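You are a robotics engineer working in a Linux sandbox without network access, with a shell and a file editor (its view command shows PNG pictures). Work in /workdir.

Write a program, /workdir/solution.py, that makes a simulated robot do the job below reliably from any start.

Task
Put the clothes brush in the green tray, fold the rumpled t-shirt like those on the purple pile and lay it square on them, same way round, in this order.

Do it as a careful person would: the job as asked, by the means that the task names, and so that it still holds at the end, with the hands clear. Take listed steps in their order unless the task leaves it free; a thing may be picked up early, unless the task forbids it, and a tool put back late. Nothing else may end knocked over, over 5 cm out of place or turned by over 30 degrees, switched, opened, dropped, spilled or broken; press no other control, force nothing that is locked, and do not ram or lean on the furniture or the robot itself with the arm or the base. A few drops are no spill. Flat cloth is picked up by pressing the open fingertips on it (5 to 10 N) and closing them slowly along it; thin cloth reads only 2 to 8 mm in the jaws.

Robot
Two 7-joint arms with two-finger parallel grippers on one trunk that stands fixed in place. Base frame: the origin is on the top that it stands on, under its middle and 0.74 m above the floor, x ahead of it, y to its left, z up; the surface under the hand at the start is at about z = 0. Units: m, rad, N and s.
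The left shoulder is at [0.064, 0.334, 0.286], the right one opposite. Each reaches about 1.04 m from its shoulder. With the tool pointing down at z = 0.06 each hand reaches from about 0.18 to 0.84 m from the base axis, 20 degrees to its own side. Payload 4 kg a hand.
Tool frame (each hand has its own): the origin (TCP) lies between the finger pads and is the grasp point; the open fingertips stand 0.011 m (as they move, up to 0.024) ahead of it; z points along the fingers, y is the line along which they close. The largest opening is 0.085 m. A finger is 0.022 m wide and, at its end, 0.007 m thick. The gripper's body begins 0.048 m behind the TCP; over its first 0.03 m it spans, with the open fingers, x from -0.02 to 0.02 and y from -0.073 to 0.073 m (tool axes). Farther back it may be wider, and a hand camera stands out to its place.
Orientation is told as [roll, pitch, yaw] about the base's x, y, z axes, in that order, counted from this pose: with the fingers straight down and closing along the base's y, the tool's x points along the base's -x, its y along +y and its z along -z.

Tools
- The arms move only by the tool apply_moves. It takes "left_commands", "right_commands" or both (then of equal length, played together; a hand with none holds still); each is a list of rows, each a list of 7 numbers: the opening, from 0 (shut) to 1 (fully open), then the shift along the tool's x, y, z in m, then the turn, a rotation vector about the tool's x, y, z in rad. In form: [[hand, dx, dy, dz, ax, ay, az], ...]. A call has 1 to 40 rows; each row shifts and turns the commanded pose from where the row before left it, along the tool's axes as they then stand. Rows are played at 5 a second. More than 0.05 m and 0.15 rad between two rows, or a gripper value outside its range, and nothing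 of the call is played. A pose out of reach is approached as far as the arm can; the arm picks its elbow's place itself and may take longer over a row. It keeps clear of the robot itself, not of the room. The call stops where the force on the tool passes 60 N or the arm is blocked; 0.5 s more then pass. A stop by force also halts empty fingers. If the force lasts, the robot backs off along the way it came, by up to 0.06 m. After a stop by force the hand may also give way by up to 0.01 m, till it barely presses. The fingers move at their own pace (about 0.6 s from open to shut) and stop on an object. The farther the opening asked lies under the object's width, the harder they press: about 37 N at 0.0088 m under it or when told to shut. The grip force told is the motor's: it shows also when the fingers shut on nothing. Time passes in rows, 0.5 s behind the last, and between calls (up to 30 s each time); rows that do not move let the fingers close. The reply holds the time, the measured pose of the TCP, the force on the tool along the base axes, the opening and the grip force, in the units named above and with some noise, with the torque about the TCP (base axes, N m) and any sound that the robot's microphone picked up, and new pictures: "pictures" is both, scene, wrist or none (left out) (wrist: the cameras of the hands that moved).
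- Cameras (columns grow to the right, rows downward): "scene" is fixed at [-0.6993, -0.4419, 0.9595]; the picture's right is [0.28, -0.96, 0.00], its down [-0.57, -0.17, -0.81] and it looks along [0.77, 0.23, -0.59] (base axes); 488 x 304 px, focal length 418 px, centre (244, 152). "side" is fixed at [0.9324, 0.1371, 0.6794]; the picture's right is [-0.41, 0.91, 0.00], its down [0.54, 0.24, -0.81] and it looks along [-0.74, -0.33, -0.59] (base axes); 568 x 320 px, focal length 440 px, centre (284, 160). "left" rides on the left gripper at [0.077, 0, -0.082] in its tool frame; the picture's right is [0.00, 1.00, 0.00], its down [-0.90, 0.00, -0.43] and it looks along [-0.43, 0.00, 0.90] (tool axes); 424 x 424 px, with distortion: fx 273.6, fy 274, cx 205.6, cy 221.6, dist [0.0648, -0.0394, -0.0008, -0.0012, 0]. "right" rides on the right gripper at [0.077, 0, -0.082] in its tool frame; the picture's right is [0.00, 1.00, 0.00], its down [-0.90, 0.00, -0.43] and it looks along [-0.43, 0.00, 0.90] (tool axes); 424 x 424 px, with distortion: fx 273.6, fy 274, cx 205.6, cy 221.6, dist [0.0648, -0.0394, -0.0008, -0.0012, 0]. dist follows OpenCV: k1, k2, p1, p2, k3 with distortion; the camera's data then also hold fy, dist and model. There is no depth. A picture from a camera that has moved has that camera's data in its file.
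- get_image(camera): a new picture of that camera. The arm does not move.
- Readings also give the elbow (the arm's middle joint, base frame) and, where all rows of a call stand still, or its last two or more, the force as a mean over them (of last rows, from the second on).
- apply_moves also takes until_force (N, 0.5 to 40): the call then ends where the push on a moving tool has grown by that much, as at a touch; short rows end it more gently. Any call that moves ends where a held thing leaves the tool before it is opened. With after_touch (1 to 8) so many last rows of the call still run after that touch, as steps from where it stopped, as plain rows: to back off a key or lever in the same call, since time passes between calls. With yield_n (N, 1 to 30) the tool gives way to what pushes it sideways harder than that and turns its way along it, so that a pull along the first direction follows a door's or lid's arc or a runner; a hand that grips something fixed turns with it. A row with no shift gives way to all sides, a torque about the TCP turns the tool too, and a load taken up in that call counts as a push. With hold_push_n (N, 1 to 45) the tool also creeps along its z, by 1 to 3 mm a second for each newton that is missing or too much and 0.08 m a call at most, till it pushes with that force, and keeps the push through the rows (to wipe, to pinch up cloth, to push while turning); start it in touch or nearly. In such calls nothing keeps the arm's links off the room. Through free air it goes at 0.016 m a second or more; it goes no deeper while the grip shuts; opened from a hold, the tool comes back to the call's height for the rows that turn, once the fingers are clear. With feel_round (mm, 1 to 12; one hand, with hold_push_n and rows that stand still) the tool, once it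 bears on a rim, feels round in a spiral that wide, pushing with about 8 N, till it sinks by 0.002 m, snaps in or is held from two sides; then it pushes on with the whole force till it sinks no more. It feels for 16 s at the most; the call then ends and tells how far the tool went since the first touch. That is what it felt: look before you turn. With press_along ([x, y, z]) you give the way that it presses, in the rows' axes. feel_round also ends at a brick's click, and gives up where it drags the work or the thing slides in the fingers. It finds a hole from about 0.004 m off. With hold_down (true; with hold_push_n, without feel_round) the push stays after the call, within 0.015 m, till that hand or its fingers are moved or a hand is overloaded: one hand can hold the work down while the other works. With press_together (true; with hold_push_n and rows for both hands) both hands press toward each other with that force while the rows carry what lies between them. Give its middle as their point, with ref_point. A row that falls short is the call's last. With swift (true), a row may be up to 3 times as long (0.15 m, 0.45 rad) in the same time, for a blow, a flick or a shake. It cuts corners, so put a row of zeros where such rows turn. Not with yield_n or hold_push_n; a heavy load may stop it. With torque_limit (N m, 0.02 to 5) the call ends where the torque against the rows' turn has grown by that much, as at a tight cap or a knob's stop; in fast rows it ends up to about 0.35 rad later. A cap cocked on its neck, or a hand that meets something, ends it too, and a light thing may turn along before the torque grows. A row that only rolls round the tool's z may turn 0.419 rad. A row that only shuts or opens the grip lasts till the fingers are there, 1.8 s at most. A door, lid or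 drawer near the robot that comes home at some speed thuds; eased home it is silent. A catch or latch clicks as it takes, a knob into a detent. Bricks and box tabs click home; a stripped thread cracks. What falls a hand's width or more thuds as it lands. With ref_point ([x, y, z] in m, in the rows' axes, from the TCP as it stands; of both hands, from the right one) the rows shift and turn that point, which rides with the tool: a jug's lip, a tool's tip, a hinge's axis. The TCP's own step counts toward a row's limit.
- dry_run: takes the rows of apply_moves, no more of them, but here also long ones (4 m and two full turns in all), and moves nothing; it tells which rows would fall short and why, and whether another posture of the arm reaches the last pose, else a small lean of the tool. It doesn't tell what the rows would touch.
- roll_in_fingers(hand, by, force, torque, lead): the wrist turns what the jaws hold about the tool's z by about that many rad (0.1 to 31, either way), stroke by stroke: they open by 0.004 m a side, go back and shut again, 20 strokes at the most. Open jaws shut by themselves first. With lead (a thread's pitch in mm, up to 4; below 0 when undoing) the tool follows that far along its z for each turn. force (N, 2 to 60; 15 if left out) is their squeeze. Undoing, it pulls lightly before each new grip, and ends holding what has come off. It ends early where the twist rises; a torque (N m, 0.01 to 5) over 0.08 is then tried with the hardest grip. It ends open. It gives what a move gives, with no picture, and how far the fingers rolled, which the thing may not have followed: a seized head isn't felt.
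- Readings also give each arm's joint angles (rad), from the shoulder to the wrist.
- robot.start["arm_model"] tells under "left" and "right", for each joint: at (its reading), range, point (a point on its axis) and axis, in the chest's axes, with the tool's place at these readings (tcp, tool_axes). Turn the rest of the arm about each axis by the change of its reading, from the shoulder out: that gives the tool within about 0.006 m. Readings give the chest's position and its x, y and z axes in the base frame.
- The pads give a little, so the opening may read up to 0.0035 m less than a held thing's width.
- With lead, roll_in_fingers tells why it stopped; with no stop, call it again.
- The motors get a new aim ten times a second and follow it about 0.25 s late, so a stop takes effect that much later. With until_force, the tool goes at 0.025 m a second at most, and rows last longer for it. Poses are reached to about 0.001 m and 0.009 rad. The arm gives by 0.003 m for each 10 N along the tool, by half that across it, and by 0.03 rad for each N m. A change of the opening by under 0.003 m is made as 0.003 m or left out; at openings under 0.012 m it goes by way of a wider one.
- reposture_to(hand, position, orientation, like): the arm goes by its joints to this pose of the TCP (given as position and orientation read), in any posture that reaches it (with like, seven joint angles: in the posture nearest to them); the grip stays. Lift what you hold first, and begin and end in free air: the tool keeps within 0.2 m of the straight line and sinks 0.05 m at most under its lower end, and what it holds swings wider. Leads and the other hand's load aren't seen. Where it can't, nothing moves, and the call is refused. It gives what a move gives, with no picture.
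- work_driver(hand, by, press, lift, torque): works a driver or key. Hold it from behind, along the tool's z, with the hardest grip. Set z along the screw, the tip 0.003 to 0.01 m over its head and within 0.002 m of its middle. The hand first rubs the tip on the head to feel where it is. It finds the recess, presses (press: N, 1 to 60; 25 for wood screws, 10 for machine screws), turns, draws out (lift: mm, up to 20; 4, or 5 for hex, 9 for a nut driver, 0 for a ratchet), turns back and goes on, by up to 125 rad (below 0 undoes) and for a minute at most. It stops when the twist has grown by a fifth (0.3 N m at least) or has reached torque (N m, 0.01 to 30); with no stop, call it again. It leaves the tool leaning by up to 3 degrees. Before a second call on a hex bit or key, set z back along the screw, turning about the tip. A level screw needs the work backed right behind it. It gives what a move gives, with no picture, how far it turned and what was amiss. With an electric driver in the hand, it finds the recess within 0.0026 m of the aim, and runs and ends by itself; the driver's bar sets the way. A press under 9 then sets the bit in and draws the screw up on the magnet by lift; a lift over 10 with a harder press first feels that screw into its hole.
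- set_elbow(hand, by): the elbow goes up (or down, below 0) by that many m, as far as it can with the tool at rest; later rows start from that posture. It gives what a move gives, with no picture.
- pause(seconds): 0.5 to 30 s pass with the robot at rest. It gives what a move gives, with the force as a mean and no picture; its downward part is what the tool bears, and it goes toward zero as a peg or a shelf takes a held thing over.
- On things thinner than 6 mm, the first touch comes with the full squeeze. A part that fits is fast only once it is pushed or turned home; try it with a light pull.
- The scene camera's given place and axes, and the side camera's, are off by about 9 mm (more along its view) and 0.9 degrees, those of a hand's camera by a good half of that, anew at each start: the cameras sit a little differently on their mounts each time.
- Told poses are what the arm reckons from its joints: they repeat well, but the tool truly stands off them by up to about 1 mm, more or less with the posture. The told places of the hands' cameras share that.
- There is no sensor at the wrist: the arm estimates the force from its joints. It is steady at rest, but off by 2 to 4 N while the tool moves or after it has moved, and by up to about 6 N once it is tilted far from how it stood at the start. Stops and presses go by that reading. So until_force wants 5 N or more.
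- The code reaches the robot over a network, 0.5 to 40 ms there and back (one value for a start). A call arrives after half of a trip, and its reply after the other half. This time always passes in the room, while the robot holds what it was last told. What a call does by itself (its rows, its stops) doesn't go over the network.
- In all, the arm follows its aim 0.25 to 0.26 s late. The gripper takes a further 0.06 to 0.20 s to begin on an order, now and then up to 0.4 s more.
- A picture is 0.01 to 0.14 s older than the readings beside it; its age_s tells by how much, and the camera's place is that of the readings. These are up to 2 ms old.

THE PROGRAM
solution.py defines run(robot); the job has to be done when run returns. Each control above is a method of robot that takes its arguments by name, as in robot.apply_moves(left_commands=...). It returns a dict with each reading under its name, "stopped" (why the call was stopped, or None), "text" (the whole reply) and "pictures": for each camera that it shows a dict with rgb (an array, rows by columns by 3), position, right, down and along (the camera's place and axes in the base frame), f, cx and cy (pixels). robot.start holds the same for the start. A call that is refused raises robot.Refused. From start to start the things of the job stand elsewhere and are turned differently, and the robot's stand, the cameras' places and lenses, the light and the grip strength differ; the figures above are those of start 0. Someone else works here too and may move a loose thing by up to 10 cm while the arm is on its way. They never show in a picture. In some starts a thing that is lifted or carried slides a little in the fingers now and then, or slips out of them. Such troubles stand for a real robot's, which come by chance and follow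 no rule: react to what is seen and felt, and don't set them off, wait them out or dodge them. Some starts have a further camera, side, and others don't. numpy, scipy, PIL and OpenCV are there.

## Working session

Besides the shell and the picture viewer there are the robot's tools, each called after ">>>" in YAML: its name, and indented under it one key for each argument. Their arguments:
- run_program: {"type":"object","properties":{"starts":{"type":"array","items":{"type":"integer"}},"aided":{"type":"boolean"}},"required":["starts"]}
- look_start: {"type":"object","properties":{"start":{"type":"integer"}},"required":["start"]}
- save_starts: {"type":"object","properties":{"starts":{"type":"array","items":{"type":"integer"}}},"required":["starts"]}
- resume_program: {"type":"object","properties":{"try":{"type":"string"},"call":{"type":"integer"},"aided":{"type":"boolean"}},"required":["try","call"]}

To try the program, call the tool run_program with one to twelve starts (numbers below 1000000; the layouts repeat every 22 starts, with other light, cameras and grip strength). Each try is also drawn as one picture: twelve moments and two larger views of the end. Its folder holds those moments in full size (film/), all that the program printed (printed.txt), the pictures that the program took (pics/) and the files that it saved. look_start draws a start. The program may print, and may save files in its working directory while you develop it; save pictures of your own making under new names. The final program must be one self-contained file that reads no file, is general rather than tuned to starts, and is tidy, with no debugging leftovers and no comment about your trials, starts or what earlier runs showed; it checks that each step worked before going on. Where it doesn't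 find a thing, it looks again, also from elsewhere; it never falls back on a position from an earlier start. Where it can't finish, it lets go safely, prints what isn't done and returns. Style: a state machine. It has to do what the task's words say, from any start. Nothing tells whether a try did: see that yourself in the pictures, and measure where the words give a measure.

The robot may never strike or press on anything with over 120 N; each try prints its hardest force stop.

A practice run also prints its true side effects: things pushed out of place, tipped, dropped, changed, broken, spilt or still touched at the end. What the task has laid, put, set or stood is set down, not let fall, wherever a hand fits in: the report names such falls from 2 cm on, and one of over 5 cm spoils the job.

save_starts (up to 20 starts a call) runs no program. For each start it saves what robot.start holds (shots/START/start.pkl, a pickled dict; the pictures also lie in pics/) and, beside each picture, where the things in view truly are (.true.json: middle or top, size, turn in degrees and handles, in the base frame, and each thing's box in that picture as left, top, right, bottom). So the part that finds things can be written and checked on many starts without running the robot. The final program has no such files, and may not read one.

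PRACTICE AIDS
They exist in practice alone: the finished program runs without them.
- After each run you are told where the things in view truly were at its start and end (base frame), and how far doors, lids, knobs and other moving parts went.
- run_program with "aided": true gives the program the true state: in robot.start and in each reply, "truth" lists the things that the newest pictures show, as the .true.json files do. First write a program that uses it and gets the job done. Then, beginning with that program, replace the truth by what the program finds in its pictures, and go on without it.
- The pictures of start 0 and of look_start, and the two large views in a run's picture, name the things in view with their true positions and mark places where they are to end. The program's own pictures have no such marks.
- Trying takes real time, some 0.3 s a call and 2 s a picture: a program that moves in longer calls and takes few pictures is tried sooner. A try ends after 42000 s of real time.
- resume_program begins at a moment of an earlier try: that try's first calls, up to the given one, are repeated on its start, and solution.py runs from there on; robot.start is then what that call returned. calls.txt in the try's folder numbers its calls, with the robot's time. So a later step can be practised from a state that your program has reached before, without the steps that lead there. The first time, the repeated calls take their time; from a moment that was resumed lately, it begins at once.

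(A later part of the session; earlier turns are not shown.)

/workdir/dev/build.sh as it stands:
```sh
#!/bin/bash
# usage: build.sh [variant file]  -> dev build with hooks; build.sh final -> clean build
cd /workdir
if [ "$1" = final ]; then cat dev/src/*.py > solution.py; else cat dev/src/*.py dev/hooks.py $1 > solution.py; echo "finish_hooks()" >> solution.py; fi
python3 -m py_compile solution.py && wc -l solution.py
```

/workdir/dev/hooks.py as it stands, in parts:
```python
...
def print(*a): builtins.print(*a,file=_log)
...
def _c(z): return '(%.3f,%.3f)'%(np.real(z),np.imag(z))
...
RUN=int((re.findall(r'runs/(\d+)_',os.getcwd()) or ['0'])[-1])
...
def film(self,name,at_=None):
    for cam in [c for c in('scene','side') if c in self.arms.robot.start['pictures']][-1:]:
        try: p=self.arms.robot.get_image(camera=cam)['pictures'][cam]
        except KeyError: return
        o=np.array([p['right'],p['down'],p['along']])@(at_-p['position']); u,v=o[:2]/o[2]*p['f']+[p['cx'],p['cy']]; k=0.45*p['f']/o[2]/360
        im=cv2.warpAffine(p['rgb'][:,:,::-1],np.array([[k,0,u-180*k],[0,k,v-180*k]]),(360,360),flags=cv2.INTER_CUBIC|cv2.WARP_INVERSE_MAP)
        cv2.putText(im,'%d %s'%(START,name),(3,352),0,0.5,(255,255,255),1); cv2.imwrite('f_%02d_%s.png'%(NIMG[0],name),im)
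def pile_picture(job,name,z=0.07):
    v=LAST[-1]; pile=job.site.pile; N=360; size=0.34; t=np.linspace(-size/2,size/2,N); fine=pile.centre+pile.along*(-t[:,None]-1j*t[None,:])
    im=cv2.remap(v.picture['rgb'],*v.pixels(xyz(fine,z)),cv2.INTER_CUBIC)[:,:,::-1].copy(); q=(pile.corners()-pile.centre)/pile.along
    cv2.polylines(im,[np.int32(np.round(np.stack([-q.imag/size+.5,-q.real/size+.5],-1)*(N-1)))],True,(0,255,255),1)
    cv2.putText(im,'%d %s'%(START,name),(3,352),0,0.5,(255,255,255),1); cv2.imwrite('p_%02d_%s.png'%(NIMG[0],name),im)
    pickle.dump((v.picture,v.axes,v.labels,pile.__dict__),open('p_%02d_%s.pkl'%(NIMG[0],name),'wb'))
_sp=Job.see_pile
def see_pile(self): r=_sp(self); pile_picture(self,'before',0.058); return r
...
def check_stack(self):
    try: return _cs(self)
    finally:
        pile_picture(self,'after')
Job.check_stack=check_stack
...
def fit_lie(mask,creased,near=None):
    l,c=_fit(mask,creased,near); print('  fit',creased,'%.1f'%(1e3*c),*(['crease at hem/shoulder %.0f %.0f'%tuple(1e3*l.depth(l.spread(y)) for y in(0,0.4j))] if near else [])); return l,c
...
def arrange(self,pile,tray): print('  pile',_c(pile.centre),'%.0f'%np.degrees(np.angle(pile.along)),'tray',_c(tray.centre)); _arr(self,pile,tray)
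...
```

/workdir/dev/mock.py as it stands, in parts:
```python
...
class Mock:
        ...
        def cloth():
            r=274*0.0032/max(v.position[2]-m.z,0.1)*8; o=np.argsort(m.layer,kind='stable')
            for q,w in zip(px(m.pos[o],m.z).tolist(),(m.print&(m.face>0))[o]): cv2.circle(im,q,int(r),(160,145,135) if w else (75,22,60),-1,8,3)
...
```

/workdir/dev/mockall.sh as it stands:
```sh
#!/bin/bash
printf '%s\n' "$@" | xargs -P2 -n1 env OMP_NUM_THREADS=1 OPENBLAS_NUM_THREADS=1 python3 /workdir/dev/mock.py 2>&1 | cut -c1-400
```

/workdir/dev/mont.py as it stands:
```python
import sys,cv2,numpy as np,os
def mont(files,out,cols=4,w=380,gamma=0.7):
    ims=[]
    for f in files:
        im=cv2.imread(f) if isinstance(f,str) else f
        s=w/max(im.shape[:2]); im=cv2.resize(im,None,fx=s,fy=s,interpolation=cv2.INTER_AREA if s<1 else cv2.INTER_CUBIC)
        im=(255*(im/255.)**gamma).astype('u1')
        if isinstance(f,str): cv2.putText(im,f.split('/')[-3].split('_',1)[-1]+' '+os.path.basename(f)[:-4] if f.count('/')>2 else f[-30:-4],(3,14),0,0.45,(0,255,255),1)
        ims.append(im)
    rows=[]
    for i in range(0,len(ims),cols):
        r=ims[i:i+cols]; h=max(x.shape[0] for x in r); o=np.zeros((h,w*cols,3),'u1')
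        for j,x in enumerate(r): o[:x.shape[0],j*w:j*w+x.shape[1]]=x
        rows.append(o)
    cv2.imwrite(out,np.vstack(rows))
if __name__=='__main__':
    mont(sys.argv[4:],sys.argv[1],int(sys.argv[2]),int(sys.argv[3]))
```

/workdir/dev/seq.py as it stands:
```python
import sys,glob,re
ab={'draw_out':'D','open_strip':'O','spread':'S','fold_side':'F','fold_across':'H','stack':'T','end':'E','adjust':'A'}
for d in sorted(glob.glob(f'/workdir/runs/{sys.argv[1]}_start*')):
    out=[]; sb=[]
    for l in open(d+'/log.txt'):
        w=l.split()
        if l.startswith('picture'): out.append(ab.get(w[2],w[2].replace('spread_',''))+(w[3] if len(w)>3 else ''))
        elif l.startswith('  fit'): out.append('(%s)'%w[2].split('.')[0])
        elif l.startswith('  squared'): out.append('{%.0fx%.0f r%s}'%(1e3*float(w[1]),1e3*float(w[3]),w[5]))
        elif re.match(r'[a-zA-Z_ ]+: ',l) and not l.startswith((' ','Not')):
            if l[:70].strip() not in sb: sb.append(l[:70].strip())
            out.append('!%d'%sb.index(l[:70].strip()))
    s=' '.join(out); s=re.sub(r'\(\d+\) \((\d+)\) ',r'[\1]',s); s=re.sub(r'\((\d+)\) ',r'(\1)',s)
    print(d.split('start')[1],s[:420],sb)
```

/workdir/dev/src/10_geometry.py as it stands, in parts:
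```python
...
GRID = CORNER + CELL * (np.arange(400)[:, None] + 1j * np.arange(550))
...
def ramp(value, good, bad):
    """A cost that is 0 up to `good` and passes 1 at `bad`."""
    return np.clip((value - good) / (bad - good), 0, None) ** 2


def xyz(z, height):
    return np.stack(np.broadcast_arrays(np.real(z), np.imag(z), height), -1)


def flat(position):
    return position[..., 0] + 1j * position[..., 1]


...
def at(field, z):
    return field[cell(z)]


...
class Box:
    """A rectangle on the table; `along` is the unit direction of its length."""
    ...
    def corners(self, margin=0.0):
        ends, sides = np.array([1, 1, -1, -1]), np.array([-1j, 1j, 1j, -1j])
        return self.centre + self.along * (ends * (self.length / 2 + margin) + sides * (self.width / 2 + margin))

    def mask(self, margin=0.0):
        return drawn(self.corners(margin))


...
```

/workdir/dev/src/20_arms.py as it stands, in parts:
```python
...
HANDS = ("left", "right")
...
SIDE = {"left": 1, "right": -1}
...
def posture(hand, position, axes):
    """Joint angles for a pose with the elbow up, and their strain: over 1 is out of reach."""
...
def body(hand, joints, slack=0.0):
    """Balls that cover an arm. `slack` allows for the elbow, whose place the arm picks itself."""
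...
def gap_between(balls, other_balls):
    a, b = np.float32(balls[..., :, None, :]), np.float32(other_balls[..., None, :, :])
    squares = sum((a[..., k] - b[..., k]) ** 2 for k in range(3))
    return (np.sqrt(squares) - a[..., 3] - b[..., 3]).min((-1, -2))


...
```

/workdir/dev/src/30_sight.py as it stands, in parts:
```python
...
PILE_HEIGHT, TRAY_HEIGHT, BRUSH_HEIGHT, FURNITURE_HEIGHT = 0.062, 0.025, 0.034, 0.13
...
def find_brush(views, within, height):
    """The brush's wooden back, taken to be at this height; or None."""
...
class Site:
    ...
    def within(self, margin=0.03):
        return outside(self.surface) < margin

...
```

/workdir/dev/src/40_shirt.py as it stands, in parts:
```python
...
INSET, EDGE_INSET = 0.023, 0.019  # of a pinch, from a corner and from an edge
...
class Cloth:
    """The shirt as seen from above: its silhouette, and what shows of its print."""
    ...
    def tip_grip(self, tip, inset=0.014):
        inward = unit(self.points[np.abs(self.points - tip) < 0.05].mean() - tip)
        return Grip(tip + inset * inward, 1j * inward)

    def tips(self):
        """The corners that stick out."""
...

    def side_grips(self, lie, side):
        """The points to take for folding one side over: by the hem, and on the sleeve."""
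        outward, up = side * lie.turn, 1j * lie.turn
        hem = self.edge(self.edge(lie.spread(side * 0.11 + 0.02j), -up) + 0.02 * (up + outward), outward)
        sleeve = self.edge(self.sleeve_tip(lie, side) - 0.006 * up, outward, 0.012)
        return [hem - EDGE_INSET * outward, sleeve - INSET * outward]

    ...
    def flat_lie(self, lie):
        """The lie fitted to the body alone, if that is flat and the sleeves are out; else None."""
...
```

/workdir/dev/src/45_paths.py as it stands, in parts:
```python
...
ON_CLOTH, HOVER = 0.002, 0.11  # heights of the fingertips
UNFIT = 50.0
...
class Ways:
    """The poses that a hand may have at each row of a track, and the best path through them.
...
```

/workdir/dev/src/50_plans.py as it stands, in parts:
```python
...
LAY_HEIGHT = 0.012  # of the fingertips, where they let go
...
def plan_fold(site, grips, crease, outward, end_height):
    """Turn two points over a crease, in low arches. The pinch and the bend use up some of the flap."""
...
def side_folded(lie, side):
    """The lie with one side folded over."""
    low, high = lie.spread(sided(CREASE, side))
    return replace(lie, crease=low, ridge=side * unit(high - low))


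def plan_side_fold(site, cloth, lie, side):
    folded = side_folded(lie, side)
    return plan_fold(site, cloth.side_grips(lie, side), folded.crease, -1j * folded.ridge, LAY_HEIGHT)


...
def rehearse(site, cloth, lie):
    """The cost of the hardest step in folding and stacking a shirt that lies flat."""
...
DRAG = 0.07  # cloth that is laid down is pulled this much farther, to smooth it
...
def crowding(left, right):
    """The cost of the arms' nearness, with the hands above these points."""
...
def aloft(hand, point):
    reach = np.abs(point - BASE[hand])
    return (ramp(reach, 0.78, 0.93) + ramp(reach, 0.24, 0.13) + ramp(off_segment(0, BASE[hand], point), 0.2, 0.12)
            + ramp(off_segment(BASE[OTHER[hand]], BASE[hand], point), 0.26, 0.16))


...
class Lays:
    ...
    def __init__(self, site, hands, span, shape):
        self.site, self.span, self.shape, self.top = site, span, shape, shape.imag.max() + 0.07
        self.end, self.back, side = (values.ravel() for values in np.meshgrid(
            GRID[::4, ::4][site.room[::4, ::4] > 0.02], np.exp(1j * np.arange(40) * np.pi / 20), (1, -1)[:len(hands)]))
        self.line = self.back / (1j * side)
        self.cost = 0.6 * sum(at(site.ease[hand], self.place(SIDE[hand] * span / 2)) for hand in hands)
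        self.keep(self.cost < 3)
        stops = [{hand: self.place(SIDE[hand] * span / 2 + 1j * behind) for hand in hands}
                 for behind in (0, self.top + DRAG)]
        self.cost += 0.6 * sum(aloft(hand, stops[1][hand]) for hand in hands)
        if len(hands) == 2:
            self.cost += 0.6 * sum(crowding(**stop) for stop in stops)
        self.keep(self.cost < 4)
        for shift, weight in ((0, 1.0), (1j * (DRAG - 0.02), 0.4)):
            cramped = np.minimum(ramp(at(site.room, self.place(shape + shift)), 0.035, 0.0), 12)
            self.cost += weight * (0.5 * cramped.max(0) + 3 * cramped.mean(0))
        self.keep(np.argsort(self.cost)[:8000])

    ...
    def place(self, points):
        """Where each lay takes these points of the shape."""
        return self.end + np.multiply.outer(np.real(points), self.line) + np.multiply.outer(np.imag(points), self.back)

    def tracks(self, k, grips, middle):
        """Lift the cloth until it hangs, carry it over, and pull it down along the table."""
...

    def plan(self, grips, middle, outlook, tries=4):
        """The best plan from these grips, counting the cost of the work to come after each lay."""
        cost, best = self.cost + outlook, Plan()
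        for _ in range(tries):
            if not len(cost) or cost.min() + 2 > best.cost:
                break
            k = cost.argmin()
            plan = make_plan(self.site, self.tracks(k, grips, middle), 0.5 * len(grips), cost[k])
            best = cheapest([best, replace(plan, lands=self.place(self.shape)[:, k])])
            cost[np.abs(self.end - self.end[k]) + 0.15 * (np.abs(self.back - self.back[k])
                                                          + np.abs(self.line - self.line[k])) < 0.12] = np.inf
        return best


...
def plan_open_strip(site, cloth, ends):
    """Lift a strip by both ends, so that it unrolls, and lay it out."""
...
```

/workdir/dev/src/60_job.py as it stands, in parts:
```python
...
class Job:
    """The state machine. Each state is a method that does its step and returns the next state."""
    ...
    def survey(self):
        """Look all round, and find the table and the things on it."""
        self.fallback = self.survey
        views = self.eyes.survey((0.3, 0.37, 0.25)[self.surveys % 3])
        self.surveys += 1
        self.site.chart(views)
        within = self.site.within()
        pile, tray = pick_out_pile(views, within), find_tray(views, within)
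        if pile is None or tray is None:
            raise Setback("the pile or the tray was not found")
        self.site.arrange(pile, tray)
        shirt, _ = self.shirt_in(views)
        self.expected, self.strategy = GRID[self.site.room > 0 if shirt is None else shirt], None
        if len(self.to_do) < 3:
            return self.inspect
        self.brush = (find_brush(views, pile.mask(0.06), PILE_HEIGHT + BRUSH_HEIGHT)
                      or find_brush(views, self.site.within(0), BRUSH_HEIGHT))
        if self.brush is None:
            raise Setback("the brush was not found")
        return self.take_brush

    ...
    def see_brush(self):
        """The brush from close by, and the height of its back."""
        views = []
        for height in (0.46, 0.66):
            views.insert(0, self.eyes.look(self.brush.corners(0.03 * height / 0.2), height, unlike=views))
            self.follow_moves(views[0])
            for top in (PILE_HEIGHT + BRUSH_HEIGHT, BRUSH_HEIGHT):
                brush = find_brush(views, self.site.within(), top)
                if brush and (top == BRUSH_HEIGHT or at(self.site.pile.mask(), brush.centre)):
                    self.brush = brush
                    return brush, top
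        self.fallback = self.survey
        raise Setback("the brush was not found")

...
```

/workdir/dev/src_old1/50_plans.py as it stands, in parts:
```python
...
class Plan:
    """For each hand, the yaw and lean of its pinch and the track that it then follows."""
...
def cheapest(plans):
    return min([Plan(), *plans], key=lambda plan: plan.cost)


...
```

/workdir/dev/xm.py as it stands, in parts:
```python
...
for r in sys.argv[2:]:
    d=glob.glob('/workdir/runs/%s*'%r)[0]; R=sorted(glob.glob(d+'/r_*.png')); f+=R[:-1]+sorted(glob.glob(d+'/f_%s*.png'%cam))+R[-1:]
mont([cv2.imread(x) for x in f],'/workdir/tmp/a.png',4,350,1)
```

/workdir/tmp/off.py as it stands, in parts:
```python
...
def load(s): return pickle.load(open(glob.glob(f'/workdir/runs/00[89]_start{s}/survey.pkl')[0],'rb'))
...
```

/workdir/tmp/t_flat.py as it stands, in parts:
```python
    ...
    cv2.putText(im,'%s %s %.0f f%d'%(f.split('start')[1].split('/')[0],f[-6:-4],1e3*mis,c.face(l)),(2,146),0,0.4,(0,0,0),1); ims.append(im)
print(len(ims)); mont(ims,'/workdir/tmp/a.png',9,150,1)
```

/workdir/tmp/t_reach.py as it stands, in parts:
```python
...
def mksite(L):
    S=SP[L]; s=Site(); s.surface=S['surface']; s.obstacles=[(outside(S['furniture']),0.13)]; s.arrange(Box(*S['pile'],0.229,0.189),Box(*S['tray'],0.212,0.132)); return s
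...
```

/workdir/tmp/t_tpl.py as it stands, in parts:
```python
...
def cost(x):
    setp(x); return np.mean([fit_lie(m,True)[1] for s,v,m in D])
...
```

View /workdir/tmp/b.png

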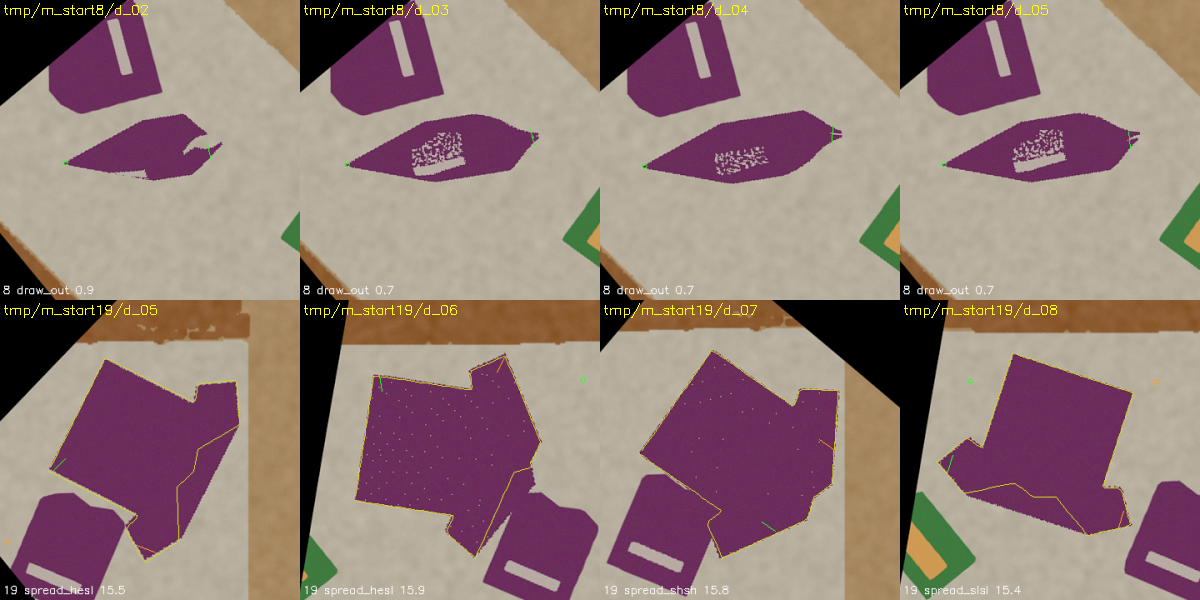

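```bash
cd /workdir && cat > tmp/dbg.py <<'E'
import sys; ARGS=sys.argv[1:]; sys.argv=sys.argv[:1]
exec(open('/workdir/tmp/t_strat2.py').read())
_mp=make_plan; VERB=[1]
def make_plan(site,tracks,fussy,cost=0.0):
    p=_mp(site,tracks,fussy,cost)
    if not VERB[0]: return p
    print('  plan %.1f (prior %.1f)'%(p.cost,cost),{h[0]:(np.round(flat(t[0]),2).item(),np.round(flat(t[-1]),2).item()) for h,t in tracks.items()})
    if p.cost>=UNFIT:
      for h in tracks:
        w=Ways(site,h,np.vstack([tracks[h][0]+[0,0,HOVER,0],tracks[h],tracks[h][-1]+[0,0,HOVER,0]]),fussy)
        if w.total>=UNFIT: bad=np.flatnonzero(w.cost.min(1)>40); print('    ',h[0],'%.1f'%w.total,'bad rows',bad,np.round(tracks[h][np.clip(bad-1,0,len(tracks[h])-1)][:2,:3],2).tolist())
      if p.paths and len(p.paths)==2:
        B={h:body(h,posture(h,*p.paths[h])[0],0.04) for h in HANDS}; print('     gap',np.round(1e3*gap_between(B['left'],B['right'])).astype(int))
    return p
def state(f,L):
    a,b,pile,tray=pickle.load(open(f,'rb')); m,e=(np.unpackbits(x)[:GRID.size].reshape(GRID.shape).astype(bool) for x in(a,b)); site=mksite(L); site.arrange(Box(**pile),Box(**tray)); return site,Cloth(m,e)
E
python3 - <<'E'
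exec(open('/workdir/tmp/dbg.py').read())
site,c=state('/workdir/tmp/m_start8/m_03.pkl',8); tips=c.tips(); ends=max(((a,b) for a in tips for b in tips),key=lambda p:abs(p[0]-p[1])); print(ends,abs(ends[0]-ends[1]))
print(plan_open_strip(site,c,[c.tip_grip(t) for t in ends]).cost)
site,c=state('/workdir/tmp/m_start19/m_07.pkl',19); lie=c.flat_lie(fit_lie(c.mask,False)[0]); print(rehearse(site,c,lie))
E
```

```text
(np.complex128(0.30757045505292474+0.5091622517932085j), np.complex128(0.3719028500467208+0.05950157343151798j)) 0.45423934518085674
  plan 50.0 (prior 0.7) {'l': ((0.31+0.5j), (0.3+0.45j)), 'r': ((0.37+0.07j), (0.57+0.08j))}
     l 163.4 bad rows [15 16 17] [[0.05, 0.27, 0.25], [0.1, 0.31, 0.2]]
  plan 50.0 (prior 1.1) {'l': ((0.31+0.5j), (0.01+0.17j)), 'r': ((0.37+0.07j), (0.38-0.1j))}
     l 107.7 bad rows [17 18] [[0.12, 0.32, 0.14], [0.09, 0.27, 0.08]]
  plan 50.0 (prior 1.7) {'l': ((0.31+0.5j), (0.28+0.41j)), 'r': ((0.37+0.07j), (0.49+0j))}
     l 216.4 bad rows [10 15 16 17] [[0.07, 0.34, 0.37], [0.0, 0.27, 0.25]]
  plan 50.0 (prior 1.8) {'l': ((0.31+0.5j), (0.2+0.46j)), 'r': ((0.37+0.07j), (0.57+0.19j))}
     l 162.9 bad rows [16 17 18] [[0.06, 0.26, 0.2], [0.09, 0.31, 0.14]]
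50.0
  plan 102.7 (prior 0.0) {'l': ((0.47-0.2j), (0.11+0j)), 'r': ((0.36-0.12j), (0.16+0.13j))}
     gap [55 18 21 18 35 20 28 24 32 32 27 -2 13 14 14 14  3  2  4 18]
  plan 2.7 (prior 0.0) {'l': ((0.36-0.12j), (0.16+0.13j)), 'r': ((0.47-0.2j), (0.11+0j))}
  plan 4.5 (prior 0.0) {'l': ((0.58-0.04j), (0.39-0.31j)), 'r': ((0.47+0.03j), (0.28-0.24j))}
  plan 1.4 (prior 0.0) {'r': ((0.58-0.04j), (0.39-0.31j)), 'l': ((0.47+0.03j), (0.28-0.24j))}
  plan 50.0 (prior 0.0) {'l': ((0.41+0.08j), (0.49+0.02j)), 'r': ((0.19-0.1j), (0.39-0.25j))}
     r 50.9 bad rows [1] [[0.19, -0.1, 0.0]]
  plan 57.8 (prior 0.0) {'r': ((0.41+0.08j), (0.49+0.02j)), 'l': ((0.19-0.1j), (0.39-0.25j))}
     gap [89  7 26 25 50 30 54 34 23 33 31 32 64]
  plan 0.3 (prior 0.0) {'l': ((0.64-0.08j), (0.56-0.03j)), 'r': ((0.55-0.35j), (0.34-0.22j))}
  plan 62.3 (prior 0.0) {'r': ((0.64-0.08j), (0.56-0.03j)), 'l': ((0.55-0.35j), (0.34-0.22j))}
     gap [38  1 17 43 29 72 59 53 59 75 34 40 73]
50.0
```

```bash
cd /workdir && python3 - <<'E'
p='dev/src/50_plans.py'; s=open(p).read()
s=s.replace('''        stops = [{hand: self.place(SIDE[hand] * span / 2 + 1j * behind) for hand in hands}
                 for behind in (0, self.top + DRAG)]
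        self.cost += 0.6 * sum(aloft(hand, stops[1][hand]) for hand in hands)
        if len(hands) == 2:
            self.cost += 0.6 * sum(crowding(**stop) for stop in stops)
''','''        stops = {hand: self.place(SIDE[hand] * span / 2 + 1j * np.linspace(0, self.top + DRAG, 7)) for hand in hands}
        self.cost += 0.6 * sum(aloft(hand, stops[hand][1:]).max(0) for hand in hands)
        if len(hands) == 2:
            self.cost += 0.6 * crowding(**stops)[[0, -1]].sum(0)
''')
s=s.replace('''        cost, best = self.cost + outlook, Plan()
''','''        cost, best = self.cost + outlook, Plan()
        for hand, grip in grips.items():
            over = self.place(SIDE[hand] * self.span / 2 + 1j * (self.top + DRAG))
            cost += 0.3 * aloft(hand, np.linspace((grip.point + middle) / 2, over, 6)[1:-1]).max(0)
''')
s=s.replace("def plan(self, grips, middle, outlook, tries=4):","def plan(self, grips, middle, outlook, tries=6):").replace("tries=2","tries=3")
s=s.replace('''    return (ramp(reach, 0.78, 0.93) + ramp(reach, 0.24, 0.13) +''','''    return (ramp(reach, 0.78, 0.93) + ramp(reach, 0.24, 0.15) +''')
s=s.replace('''    folded = side_folded(lie, side)
    return plan_fold(site, cloth.side_grips(lie, side), folded.crease, -1j * folded.ridge, LAY_HEIGHT)
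''','''    """Fold one side over. Where the corners are hard to get at, the grips move away from them."""
    folded, best = side_folded(lie, side), Plan()
    for hem_shift, sleeve_shift in ((0, 0), (0, 0.025), (0.03, 0), (0.03, 0.045)):
        extra = 100 * (hem_shift + sleeve_shift)
        if extra + 2 < best.cost:
            plan = plan_fold(site, cloth.side_grips(lie, side, hem_shift, sleeve_shift), folded.crease,
                             -1j * folded.ridge, LAY_HEIGHT)
            best = cheapest([best, replace(plan, cost=plan.cost + extra)])
    return best
''')
open(p,'w').write(s)
p='dev/src/40_shirt.py'; s=open(p).read()
s=s.replace("def side_grips(self, lie, side):","def side_grips(self, lie, side, hem_shift, sleeve_shift):")
s=s.replace("-up) + 0.02 * (up + outward), outward)","-up) + 0.02 * (up + outward) + hem_shift * up,\n                        outward)")
s=s.replace("sleeve - INSET * outward]","sleeve - (INSET + sleeve_shift) * outward]")
open(p,'w').write(s)
p='dev/hooks.py'; s=open(p).read()
s=s.replace("_sp=Job.see_pile","_sb=Job.see_brush\ndef see_brush(self):\n    b,t=_sb(self); o=(b.corners()-self.site.tray.centre)/self.site.tray.along; print('  brush',_c(b.centre),'%.3f x %.3f top %.3f in tray %.3f %.3f'%(b.length,b.width,t,np.abs(o.real).max(),np.abs(o.imag).max())); return b,t\nJob.see_brush=see_brush\n_sp=Job.see_pile")
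open(p,'w').write(s)
E
dev/build.sh; time dev/mockall.sh 8 17 18 19; grep brush tmp/m_start18/log.txt
```

```text
1969 solution.py
17 t287 bad 0 D0.7 O3.1 hesl7.2 F0.6 F1.9 H1.2 T1.5 | [] Done. neck 0.093 0.002
8 t356 bad 0 D0.7 D0.8 O3.2 hesl11.7 hesl11.1 F0.6 F1.4 H1.2 T1.9 | [] Done. neck 0.095 0.001
18 t378 bad 0 D0.6 D0.5 O1.1 hesl6.3 hesl4.7 F0.2 F0.3 H1.3 T2.3 | ['check_brush: the brush is not in the tray'] Done. neck 0.098 0.001
19 t336 bad 0 D0.7 D0.5 O1.6 hesl15.2 F0.2 F1.3 H1.6 T3.1 | [] Done. neck 0.096 0.010
== take_brush t 37.2
  brush (0.281,-0.408) 0.154 x 0.047 top 0.096 in tray 0.289 0.574
== place_brush t 57.400000000000006
== check_brush t 69.4
  brush (-0.052,0.148) 0.170 x 0.050 top 0.034 in tray 0.273 0.235
check_brush: the brush is not in the tray
== take_brush t 73.80000000000001
  brush (0.202,0.132) 0.156 x 0.048 top 0.034 in tray 0.079 0.024
== check_brush t 86.50000000000001
  brush (0.202,0.132) 0.156 x 0.048 top 0.034 in tray 0.078 0.024
real	1m10.250s
user	1m46.387s
sys	0m7.948s
```

```bash
cd /workdir && python3 - <<'E'
p='dev/src/60_job.py'; s=open(p).read()
s=s.replace('''                brush = find_brush(views, self.site.within(), top)
                if brush and (top == BRUSH_HEIGHT or at(self.site.pile.mask(), brush.centre)):
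''','''                within = self.site.within(-0.01) if top == BRUSH_HEIGHT else self.site.pile.mask(0.1)
                brush = find_brush(views, within, top)
                if brush and (top == BRUSH_HEIGHT or at(self.site.pile.mask(), brush.centre)):
''').replace("find_brush(views, self.site.within(0), BRUSH_HEIGHT)","find_brush(views, self.site.within(-0.01), BRUSH_HEIGHT)")
open(p,'w').write(s)
p='dev/hooks.py'; s=open(p).read()
s=s.replace("        pile_picture(self,'after')","        pile_picture(self,'after'); film(self,'after',xyz(self.site.pile.centre,0.05))")
open(p,'w').write(s)
E
echo "Job.MAX_PINCHES=17" > dev/v14.py; dev/build.sh dev/v14.py; dev/mockall.sh 18 2
```

```text
1971 solution.py
18 t349 bad 0 D0.6 D0.5 O1.1 hesl6.3 hesl4.7 F0.2 F0.3 H1.4 T2.3 | [] Done. neck 0.098 0.003
2 t343 bad 0 D0.6 D0.6 O2.0 slhe15.0 slhe13.3 F2.6 F6.6 H1.7 T2.4 | [] Done. neck 0.098 0.001
```

>>> run_program:
  starts: [88,89,90,92,93,94,96,98,99,103,107,108]

```text
start 88: the program ran to its end; ended at 918 s after 398 calls; force stops 0; side effects: none; picture: runs/021_start88/film.png
truly, at the start (base frame, m): clothes brush middle [0.286, -0.508, 0.079], turned -95.0 degrees; green tray top [0.266, 0.164, 0.004], turned -102.0 degrees; small t-shirt middle [0.141, -0.14, 0.026], its own corners (two of the hem, then the upper outer ends) [[0.159, -0.145, 0.001], [0.122, -0.09, 0.001], [0.098, -0.055, 0.005], [0.211, -0.209, 0.001]], the middle of its top edge [0.134, -0.025, 0.001], 24% lying open; folded school t-shirt middle [0.279, -0.515, 0.052], turned -106.0 degrees; folded school t-shirt middle [0.28, -0.527, 0.031], turned -105.0 degrees; folded school t-shirt middle [0.286, -0.52, 0.01], turned -108.0 degrees; green tray middle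 [0.266, 0.164, 0.013], turned -102.0 degrees
truly, at the end (base frame, m): clothes brush middle [0.268, 0.169, 0.025], turned -102.0 degrees; green tray top [0.266, 0.164, 0.004], turned -102.0 degrees; small t-shirt middle [0.38, -0.076, 0.015], its own corners (two of the hem, then the upper outer ends) [[0.399, -0.17, 0.011], [0.284, -0.296, 0.021], [0.366, 0.043, 0.02], [0.393, 0.101, 0.005]], the middle of its top edge [0.445, 0.084, 0.01], 31% lying open; folded school t-shirt middle [0.279, -0.515, 0.052], turned -106.0 degrees; folded school t-shirt middle [0.28, -0.527, 0.031], turned -105.0 degrees

start 89: the program ran to its end; ended at 470 s after 187 calls; force stops 0; side effects: none; picture: runs/021_start89/film.png
truly, at the start (base frame, m): clothes brush middle [0.241, 0.004, 0.079], turned -51.0 degrees; green tray top [0.254, 0.539, 0.004], turned -76.0 degrees; small t-shirt middle [0.262, 0.221, 0.026], its own corners (two of the hem, then the upper outer ends) [[0.278, 0.209, 0.001], [0.262, 0.274, 0.001], [0.251, 0.315, 0.005], [0.305, 0.13, 0.001]], the middle of its top edge [0.296, 0.33, 0.001], 24% lying open; folded school t-shirt middle [0.242, -0.006, 0.052], turned -63.0 degrees; folded school t-shirt middle [0.247, -0.015, 0.031], turned -61.0 degrees; folded school t-shirt middle [0.25, -0.007, 0.01], turned -64.0 degrees; green tray middle [0.254, 0.539, 0.013], turned -76.0 degrees
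truly, at the end (base frame, m): clothes brush middle [0.251, 0.538, 0.021], turned -75.0 degrees; green tray top [0.254, 0.539, 0.004], turned -76.0 degrees; small t-shirt middle [0.212, 0.006, 0.074], its own corners (two of the hem, then the upper outer ends) [[0.215, 0.109, 0.031], [0.309, -0.005, 0.069], [0.2, 0.079, 0.065], [0.239, 0.005, 0.086]], the middle of its top edge [0.318, 0.086, 0.064], 29% lying open

start 90: the program ran to its end; ended at 920 s after 392 calls; force stops 0; side effects: none; picture: runs/021_start90/film.png
truly, at the start (base frame, m): clothes brush middle [0.223, -0.047, 0.079], turned 161.0 degrees; green tray top [0.67, -0.448, 0.004], turned 169.0 degrees; small t-shirt middle [0.483, -0.167, 0.026], its own corners (two of the hem, then the upper outer ends) [[0.465, -0.172, 0.001], [0.525, -0.2, 0.001], [0.564, -0.217, 0.005], [0.386, -0.145, 0.001]], the middle of its top edge [0.549, -0.262, 0.001], 24% lying open; folded school t-shirt middle [0.218, -0.038, 0.052], turned 149.0 degrees; green tray middle [0.67, -0.448, 0.013], turned 169.0 degrees; folded school t-shirt middle [0.212, -0.041, 0.031], turned 150.0 degrees; folded school t-shirt middle [0.215, -0.05, 0.01], turned 147.0 degrees
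truly, at the end (base frame, m): clothes brush middle [0.665, -0.446, 0.021], turned -12.0 degrees; green tray top [0.67, -0.448, 0.004], turned 169.0 degrees; small t-shirt middle [0.476, -0.359, 0.005], its own corners (two of the hem, then the upper outer ends) [[0.302, -0.16, 0.002], [0.248, -0.469, 0.01], [0.542, -0.624, 0.015], [0.615, -0.146, 0.008]], the middle of its top edge [0.484, -0.37, 0.006], 75% lying open

start 92: the program ran to its end; ended at 961 s after 401 calls; force stops 0; side effects: none; picture: runs/021_start92/film.png
truly, at the start (base frame, m): clothes brush middle [0.664, 0.391, 0.079], turned 36.0 degrees; green tray top [0.207, -0.101, 0.004], turned 48.0 degrees; small t-shirt middle [0.432, 0.203, 0.026], its own corners (two of the hem, then the upper outer ends) [[0.429, 0.221, 0.001], [0.394, 0.165, 0.001], [0.372, 0.129, 0.005], [0.467, 0.295, 0.001]], the middle of its top edge [0.33, 0.15, 0.001], 24% lying open; green tray middle [0.207, -0.101, 0.013], turned 48.0 degrees; folded school t-shirt middle [0.674, 0.391, 0.052], turned 25.0 degrees; folded school t-shirt middle [0.68, 0.396, 0.031], turned 26.0 degrees; folded school t-shirt middle [0.671, 0.397, 0.01], turned 23.0 degrees
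truly, at the end (base frame, m): clothes brush middle [0.204, -0.096, 0.021], turned -130.0 degrees; green tray top [0.205, -0.103, 0.004], turned 50.0 degrees; small t-shirt middle [0.374, 0.214, 0.004], its own corners (two of the hem, then the upper outer ends) [[0.411, -0.062, 0.009], [0.147, 0.1, 0.019], [0.218, 0.375, 0.001], [0.635, 0.206, 0.01]], the middle of its top edge [0.457, 0.39, 0.002], 95% lying open

start 93: the program ran to its end; ended at 986 s after 406 calls; force stops 0; side effects: none; picture: runs/021_start93/film.png
truly, at the start (base frame, m): clothes brush middle [0.542, 0.419, 0.079], turned 54.0 degrees; green tray top [0.203, -0.077, 0.004], turned 10.0 degrees; small t-shirt middle [0.475, 0.169, 0.026], its own corners (two of the hem, then the upper outer ends) [[0.463, 0.184, 0.001], [0.461, 0.117, 0.001], [0.46, 0.075, 0.005], [0.459, 0.267, 0.001]], the middle of its top edge [0.413, 0.072, 0.001], 24% lying open; folded school t-shirt middle [0.551, 0.422, 0.052], turned 42.0 degrees; folded school t-shirt middle [0.555, 0.43, 0.031], turned 43.0 degrees; folded school t-shirt middle [0.549, 0.431, 0.01], turned 40.0 degrees; green tray middle [0.203, -0.077, 0.013], turned 10.0 degrees
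truly, at the end (base frame, m): clothes brush middle [0.187, -0.064, 0.021], turned 8.0 degrees; green tray top [0.188, -0.064, 0.004], turned 7.0 degrees; small t-shirt middle [0.374, 0.164, 0.013], its own corners (two of the hem, then the upper outer ends) [[0.497, 0.148, 0.002], [0.421, 0.112, 0.039], [0.398, 0.142, 0.006], [0.432, 0.337, 0.005]], the middle of its top edge [0.216, 0.277, 0.007], 39% lying open

start 94: the program ran to its end; ended at 1086 s after 397 calls; force stops 0; side effects: ww pile was pushed out of place; picture: runs/021_start94/film.png
truly, at the start (base frame, m): clothes brush middle [0.266, -0.056, 0.079], turned 152.0 degrees; green tray top [0.626, -0.45, 0.004], turned 152.0 degrees; small t-shirt middle [0.45, -0.156, 0.026], its own corners (two of the hem, then the upper outer ends) [[0.434, -0.165, 0.001], [0.5, -0.177, 0.001], [0.541, -0.183, 0.005], [0.352, -0.158, 0.001]], the middle of its top edge [0.538, -0.23, 0.001], 24% lying open; folded school t-shirt middle [0.262, -0.047, 0.052], turned 140.0 degrees; folded school t-shirt middle [0.256, -0.05, 0.031], turned 141.0 degrees; folded school t-shirt middle [0.256, -0.057, 0.01], turned 139.0 degrees; green tray middle [0.626, -0.45, 0.013], turned 152.0 degrees
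truly, at the end (base frame, m): clothes brush middle [0.595, -0.435, 0.021], turned -20.0 degrees; green tray top [0.604, -0.423, 0.004], turned 168.0 degrees; small t-shirt middle [0.48, -0.192, 0.009], its own corners (two of the hem, then the upper outer ends) [[0.383, -0.383, 0.024], [0.34, -0.311, 0.019], [0.598, -0.124, 0.014], [0.515, -0.099, 0.022]], the middle of its top edge [0.616, -0.059, 0.002], 41% lying open

start 96: the program ran to its end; ended at 919 s after 383 calls; force stops 0; side effects: none; picture: runs/021_start96/film.png
truly, at the start (base frame, m): clothes brush middle [0.527, 0.424, 0.079], turned 27.0 degrees; green tray top [0.171, -0.115, 0.004], turned 54.0 degrees; small t-shirt middle [0.395, 0.218, 0.026], its own corners (two of the hem, then the upper outer ends) [[0.394, 0.237, 0.001], [0.355, 0.183, 0.001], [0.331, 0.148, 0.005], [0.436, 0.308, 0.001]], the middle of its top edge [0.29, 0.171, 0.001], 24% lying open; folded school t-shirt middle [0.537, 0.422, 0.052], turned 15.0 degrees; folded school t-shirt middle [0.541, 0.423, 0.031], turned 16.0 degrees; folded school t-shirt middle [0.534, 0.427, 0.01], turned 14.0 degrees; green tray middle [0.171, -0.115, 0.013], turned 54.0 degrees
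truly, at the end (base frame, m): clothes brush middle [0.173, -0.116, 0.021], turned -126.0 degrees; green tray top [0.171, -0.115, 0.004], turned 54.0 degrees; small t-shirt middle [0.348, 0.111, 0.006], its own corners (two of the hem, then the upper outer ends) [[0.583, 0.018, 0.011], [0.495, 0.302, 0.013], [0.174, 0.249, 0.009], [0.336, -0.145, 0.013]], the middle of its top edge [0.354, 0.107, 0.006], 70% lying open

start 98: the program ran to its end; ended at 695 s after 297 calls; force stops 0; side effects: none; picture: runs/021_start98/film.png
truly, at the start (base frame, m): clothes brush middle [0.185, -0.535, 0.079], turned -64.0 degrees; green tray top [0.238, 0.073, 0.004], turned -50.0 degrees; small t-shirt middle [0.182, -0.176, 0.026], its own corners (two of the hem, then the upper outer ends) [[0.199, -0.182, 0.001], [0.164, -0.125, 0.001], [0.142, -0.09, 0.005], [0.249, -0.248, 0.001]], the middle of its top edge [0.179, -0.061, 0.001], 24% lying open; folded school t-shirt middle [0.183, -0.544, 0.052], turned -76.0 degrees; folded school t-shirt middle [0.189, -0.547, 0.031], turned -75.0 degrees; folded school t-shirt middle [0.193, -0.538, 0.01], turned -78.0 degrees; green tray middle [0.238, 0.073, 0.013], turned -50.0 degrees
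truly, at the end (base frame, m): clothes brush middle [0.244, 0.075, 0.021], turned -49.0 degrees; green tray top [0.238, 0.073, 0.004], turned -50.0 degrees; small t-shirt middle [0.166, -0.542, 0.075], its own corners (two of the hem, then the upper outer ends) [[0.233, -0.47, 0.07], [0.236, -0.55, 0.071], [0.21, -0.511, 0.073], [0.206, -0.563, 0.071]], the middle of its top edge [0.281, -0.489, 0.064], 30% lying open; folded school t-shirt middle [0.183, -0.544, 0.052], turned -76.0 degrees; folded school t-shirt middle [0.189, -0.547, 0.031], turned -75.0 degrees

start 99: the program ran to its end; ended at 961 s after 406 calls; force stops 0; side effects: none; picture: runs/021_start99/film.png
truly, at the start (base frame, m): clothes brush middle [0.249, -0.117, 0.079], turned 130.0 degrees; green tray top [0.722, -0.532, 0.004], turned 146.0 degrees; small t-shirt middle [0.494, -0.289, 0.026], its own corners (two of the hem, then the upper outer ends) [[0.477, -0.297, 0.001], [0.542, -0.314, 0.001], [0.583, -0.323, 0.005], [0.395, -0.284, 0.001]], the middle of its top edge [0.576, -0.37, 0.001], 24% lying open; folded school t-shirt middle [0.249, -0.107, 0.052], turned 119.0 degrees; folded school t-shirt middle [0.241, -0.1, 0.031], turned 120.0 degrees; folded school t-shirt middle [0.24, -0.109, 0.01], turned 117.0 degrees
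truly, at the end (base frame, m): clothes brush middle [0.721, -0.53, 0.021], turned -34.0 degrees; green tray top [0.722, -0.532, 0.004], turned 146.0 degrees; small t-shirt middle [0.514, -0.329, 0.005], its own corners (two of the hem, then the upper outer ends) [[0.271, -0.261, 0.014], [0.559, -0.24, 0.015], [0.76, -0.221, 0.003], [0.405, -0.56, 0.006]], the middle of its top edge [0.644, -0.458, 0.002], 79% lying open

start 103: the program ran to its end; ended at 946 s after 383 calls; force stops 0; side effects: none; picture: runs/021_start103/film.png
truly, at the start (base frame, m): clothes brush middle [0.678, 0.387, 0.079], turned 50.0 degrees; green tray top [0.209, -0.172, 0.004], turned 51.0 degrees; small t-shirt middle [0.347, 0.197, 0.026], its own corners (two of the hem, then the upper outer ends) [[0.342, 0.215, 0.001], [0.316, 0.154, 0.001], [0.299, 0.115, 0.005], [0.368, 0.294, 0.001]], the middle of its top edge [0.255, 0.129, 0.001], 24% lying open; green tray middle [0.209, -0.172, 0.013], turned 51.0 degrees; folded school t-shirt middle [0.687, 0.389, 0.052], turned 38.0 degrees; folded school t-shirt middle [0.694, 0.399, 0.031], turned 39.0 degrees; folded school t-shirt middle [0.688, 0.401, 0.01], turned 36.0 degrees
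truly, at the end (base frame, m): clothes brush middle [0.211, -0.171, 0.021], turned 51.0 degrees; green tray top [0.209, -0.172, 0.004], turned 51.0 degrees; small t-shirt middle [0.387, 0.197, 0.008], its own corners (two of the hem, then the upper outer ends) [[0.347, -0.004, 0.025], [0.284, -0.001, 0.017], [0.427, 0.289, 0.021], [0.395, 0.307, 0.019]], the middle of its top edge [0.431, 0.391, 0.002], 46% lying open

start 107: the program ran to its end; ended at 899 s after 369 calls; force stops 0; side effects: none; picture: runs/021_start107/film.png
truly, at the start (base frame, m): clothes brush middle [0.23, 0.033, 0.079], turned -101.0 degrees; green tray top [0.199, 0.634, 0.004], turned -51.0 degrees; small t-shirt middle [0.238, 0.399, 0.026], its own corners (two of the hem, then the upper outer ends) [[0.257, 0.398, 0.001], [0.209, 0.444, 0.001], [0.179, 0.473, 0.005], [0.321, 0.345, 0.001]], the middle of its top edge [0.208, 0.51, 0.001], 24% lying open; folded school t-shirt middle [0.222, 0.026, 0.052], turned -113.0 degrees; folded school t-shirt middle [0.221, 0.02, 0.031], turned -112.0 degrees; folded school t-shirt middle [0.229, 0.025, 0.01], turned -114.0 degrees; green tray middle [0.199, 0.634, 0.013], turned -51.0 degrees
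truly, at the end (base frame, m): clothes brush middle [0.2, 0.631, 0.021], turned -52.0 degrees; green tray top [0.199, 0.634, 0.004], turned -51.0 degrees; small t-shirt middle [0.417, 0.358, 0.015], its own corners (two of the hem, then the upper outer ends) [[0.421, 0.141, 0.002], [0.379, 0.196, 0.006], [0.366, 0.417, 0.001], [0.39, 0.288, 0.043]], the middle of its top edge [0.415, 0.545, 0.013], 37% lying open

start 108: the program ran to its end; ended at 969 s after 386 calls; force stops 0; side effects: none; picture: runs/021_start108/film.png
truly, at the start (base frame, m): clothes brush middle [0.221, -0.482, 0.079], turned -74.0 degrees; green tray top [0.204, 0.148, 0.004], turned -102.0 degrees; small t-shirt middle [0.185, -0.098, 0.026], its own corners (two of the hem, then the upper outer ends) [[0.202, -0.105, 0.001], [0.17, -0.047, 0.001], [0.149, -0.01, 0.005], [0.249, -0.174, 0.001]], the middle of its top edge [0.188, 0.017, 0.001], 24% lying open; folded school t-shirt middle [0.218, -0.491, 0.052], turned -86.0 degrees; folded school t-shirt middle [0.224, -0.494, 0.031], turned -85.0 degrees; folded school t-shirt middle [0.229, -0.489, 0.01], turned -88.0 degrees
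truly, at the end (base frame, m): clothes brush middle [0.198, 0.153, 0.021], turned 78.0 degrees; green tray top [0.204, 0.148, 0.004], turned -102.0 degrees; small t-shirt middle [0.391, -0.04, 0.016], its own corners (two of the hem, then the upper outer ends) [[0.49, 0.021, 0.012], [0.375, -0.197, 0.014], [0.335, -0.242, 0.012], [0.456, 0.042, 0.002]], the middle of its top edge [0.483, -0.062, 0.002], 32% lying open; folded school t-shirt middle [0.218, -0.491, 0.052], turned -86.0 degrees; folded school t-shirt middle [0.224, -0.494, 0.031], turned -85.0 degrees
```

```bash
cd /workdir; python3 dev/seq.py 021
```

```text
103 [30]D0.9 [24]O0.8 [13]hesl9.9 [6]hehe7.4 [17]D0.7 [21]D0.7 [21]O0.9 [4]slhe9.5 [7]slsl11.0 [7]slhe9.9 [7]hehe8.9 (10)F0.2 (5)bad !0 [5]slhe10.9 [6]hehe8.1 (14)F0.2 (6)bad !0 [7]slhe10.1 (11)F0.3 (7)F1.7 ['Spreading the shirt again: the first side fold is off']
107 [31]D0.9 [29]D0.9 [23]D0.7 [18]D0.8 [27]D0.6 [29]O1.5 [6]slhe17.9 [7]slhe13.1 [7]shsh14.2 [6]hesl14.1 !0 [29]D0.5 [19]O1.4 [8]D0.5 [30]D0.6 [32]O1.4 [20]D0.5 [22]O1.4 [10]D0.6 ['spread: stopped in row 14 (left hand): the arm was blocked (hand on so']
108 [31]D0.5 [32]O1.1 [5]hesl8.0 [5]hesl8.9 [6]slsl8.3 [7]hesl9.6 [6]hesl6.9 [12]hesl7.5 [8]hesl8.3 (11)F0.2 (4)F0.4 {427x156 r10} bad !0 [18]D0.5 [25]O1.2 [13]shsh7.8 [16]D0.5 [19]O1.2 [9]D0.4 [21]D0.5 ['Spreading the shirt again: the side folds are off']
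88 !0 [31]D0.5 [30]O1.1 [10]hesl8.8 [9]hesl8.1 [9]hesl6.6 [19]D0.4 [26]O1.0 [12]D0.4 [18]O1.1 [4]shsh6.7 [6]hesl6.5 (5)F0.2 (4)F0.2 {418x148 r6} bad !1 [19]D0.5 [25]O1.2 [9]slhe7.3 [17]D0.4 [26]D0.5 ['place_brush: stopped (right hand): the held thing left the tool; the c', 'Spreading the shirt again: the side folds are off']
89 [35]D0.5 [27]O1.7 [4]slhe14.8 (13)F0.1 (5)F0.7 {426x167 r13} H6.5 {223x174 r6} T7.6 []
90 [32]D0.7 [22]O2.1 [8]slhe15.5 [10]slhe15.3 (9)slhe13.2 (9)F0.7 (7)bad !0 [8]slhe20.1 [7]slsl15.0 [10]hehe15.1 (10)F0.8 (3)bad !0 [4]slhe18.3 [8]hehe12.6 (8)F1.0 (4)F6.4 {419x142 r15} bad !1 [21]D0.9 [29]O2.1 [12]slhe14.9 [6]slsl14.3 ['Spreading the shirt again: the first side fold is off', 'Spreading the shirt again: the side folds are off']
92 [31]D0.7 [23]O1.2 [21]D0.7 [23]O1.2 [5]hesl7.9 [12]hesl9.4 [11]hesl10.1 [11]hesl10.4 [11]hesl10.4 (12)F0.4 (8)bad !0 [8]D0.8 [23]O1.2 [17]D0.7 [26]O1.3 [5]slsl9.2 [6]hehe8.5 (14)F0.2 (6)bad !0 [6]slhe10.0 ['Spreading the shirt again: the first side fold is off']
93 [31]D0.8 [23]O2.8 [10]hehe9.6 (13)F0.5 (12)bad !0 [13]hesl14.6 [8]shsh15.4 [10]hehe14.0 (9)hesl11.3 [7]hehe9.7 [14]hesl13.1 [6]shsh13.5 [7]hehe10.0 (6)F0.5 (3)F2.2 {423x143 r6} bad !1 [21]D0.6 [28]D1.0 [25]D0.7 [24]O2.9 ['Spreading the shirt again: the first side fold is off', 'Spreading the shirt again: the side folds are off']
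94 [31]D0.7 [25]D0.7 [23]O2.9 [22]D0.6 [15]D0.7 [22]O2.6 !0 [3]slhe25.4 [16]D1.6 [29]O3.0 [7]slhe30.5 [14]slhe25.6 [15]hesl27.9 (4)slhe25.7 [9]slsl23.0 !1 [9]slsl24.3 [8]hehe23.7 (8)F2.6 (3)F6.6 ['open_strip: stopped in row 1 (right hand): the held thing left the too', 'spread: stopped in row 2 (right hand): the held thing left the tool; t']
96 [33]D0.7 [30]D0.7 [25]D0.8 [21]O4.3 [13]D0.7 [24]O3.4 [3]shsh13.3 [9]hesl8.9 [6]hesl10.3 [4]hehe9.5 (10)F0.6 (5)F1.4 {424x159 r8} bad !0 [16]D0.7 [18]D0.8 [27]D0.8 [27]D0.8 [24]D1.0 [20]O3.0 ['Spreading the shirt again: the side folds are off']
98 [31]D0.4 [32]O1.3 [9]slsl9.2 [10]hesl10.4 (11)F0.4 (5)F2.2 {419x160 r6} bad !0 [17]D0.5 [31]O1.4 [9]shsh11.0 (10)F0.2 (5)F0.3 {430x171 r17} H3.3 {211x175 r3} T2.8 ['Spreading the shirt again: the side folds are off']
99 [31]D0.7 [22]O1.7 [6]slsl17.2 [6]hehe16.4 (9)slhe15.8 [11]hehe13.2 [14]shsh16.9 [10]hehe13.5 [7]hehe14.9 [8]hesl24.0 [5]hehe14.5 [14]shsh17.0 (12)hehe13.0 [8]hehe15.0 (12)F6.2 (7)bad !0 [6]D0.7 [20]O1.8 [6]hesl17.1 ['Spreading the shirt again: the first side fold is off']
```

```bash
cd /workdir && grep -h "crease at" runs/021_start*/log.txt | awk '{printf "%s:%s/%s  ", $3,$7,$8}'; echo; cat > dev/pick.py <<'E'
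# pick.py RUN regex [cols w]: montage of debug pictures whose name matches
import sys,glob,re
sys.path.insert(0,'/workdir/dev')
from mont import mont
import cv2
f=[]
for d in sorted(glob.glob('/workdir/runs/%s*'%sys.argv[1])):
    for l in open(d+'/log.txt'):
        w=l.split()
        if l.startswith('picture') and re.search(sys.argv[2],w[2]):
            im=cv2.imread(d+'/d_%02d.png'%int(w[1])); cv2.putText(im,w[1],(3,16),0,0.6,(0,255,255),1); f.append(im)
a,b=(map(int,sys.argv[5:7]) if len(sys.argv)>6 else (0,99)); print(len(f))
mont(f[a:b],'/workdir/tmp/a.png',int(sys.argv[3]),int(sys.argv[4]),0.7)
E
python3 dev/pick.py 021 'fold_side|bad' 6 260 0 24
```

```text
5.9:89/61  6.9:80/47  7.6:89/66  4.1:68/69  4.0:65/71  5.2:81/65  7.4:57/51  3.8:89/62  4.1:65/68  8.3:59/44  6.7:86/51  12.3:52/59  3.5:69/65  3.4:73/82  5.1:72/80  5.2:75/65  5.9:74/95  7.0:52/71  
42
```

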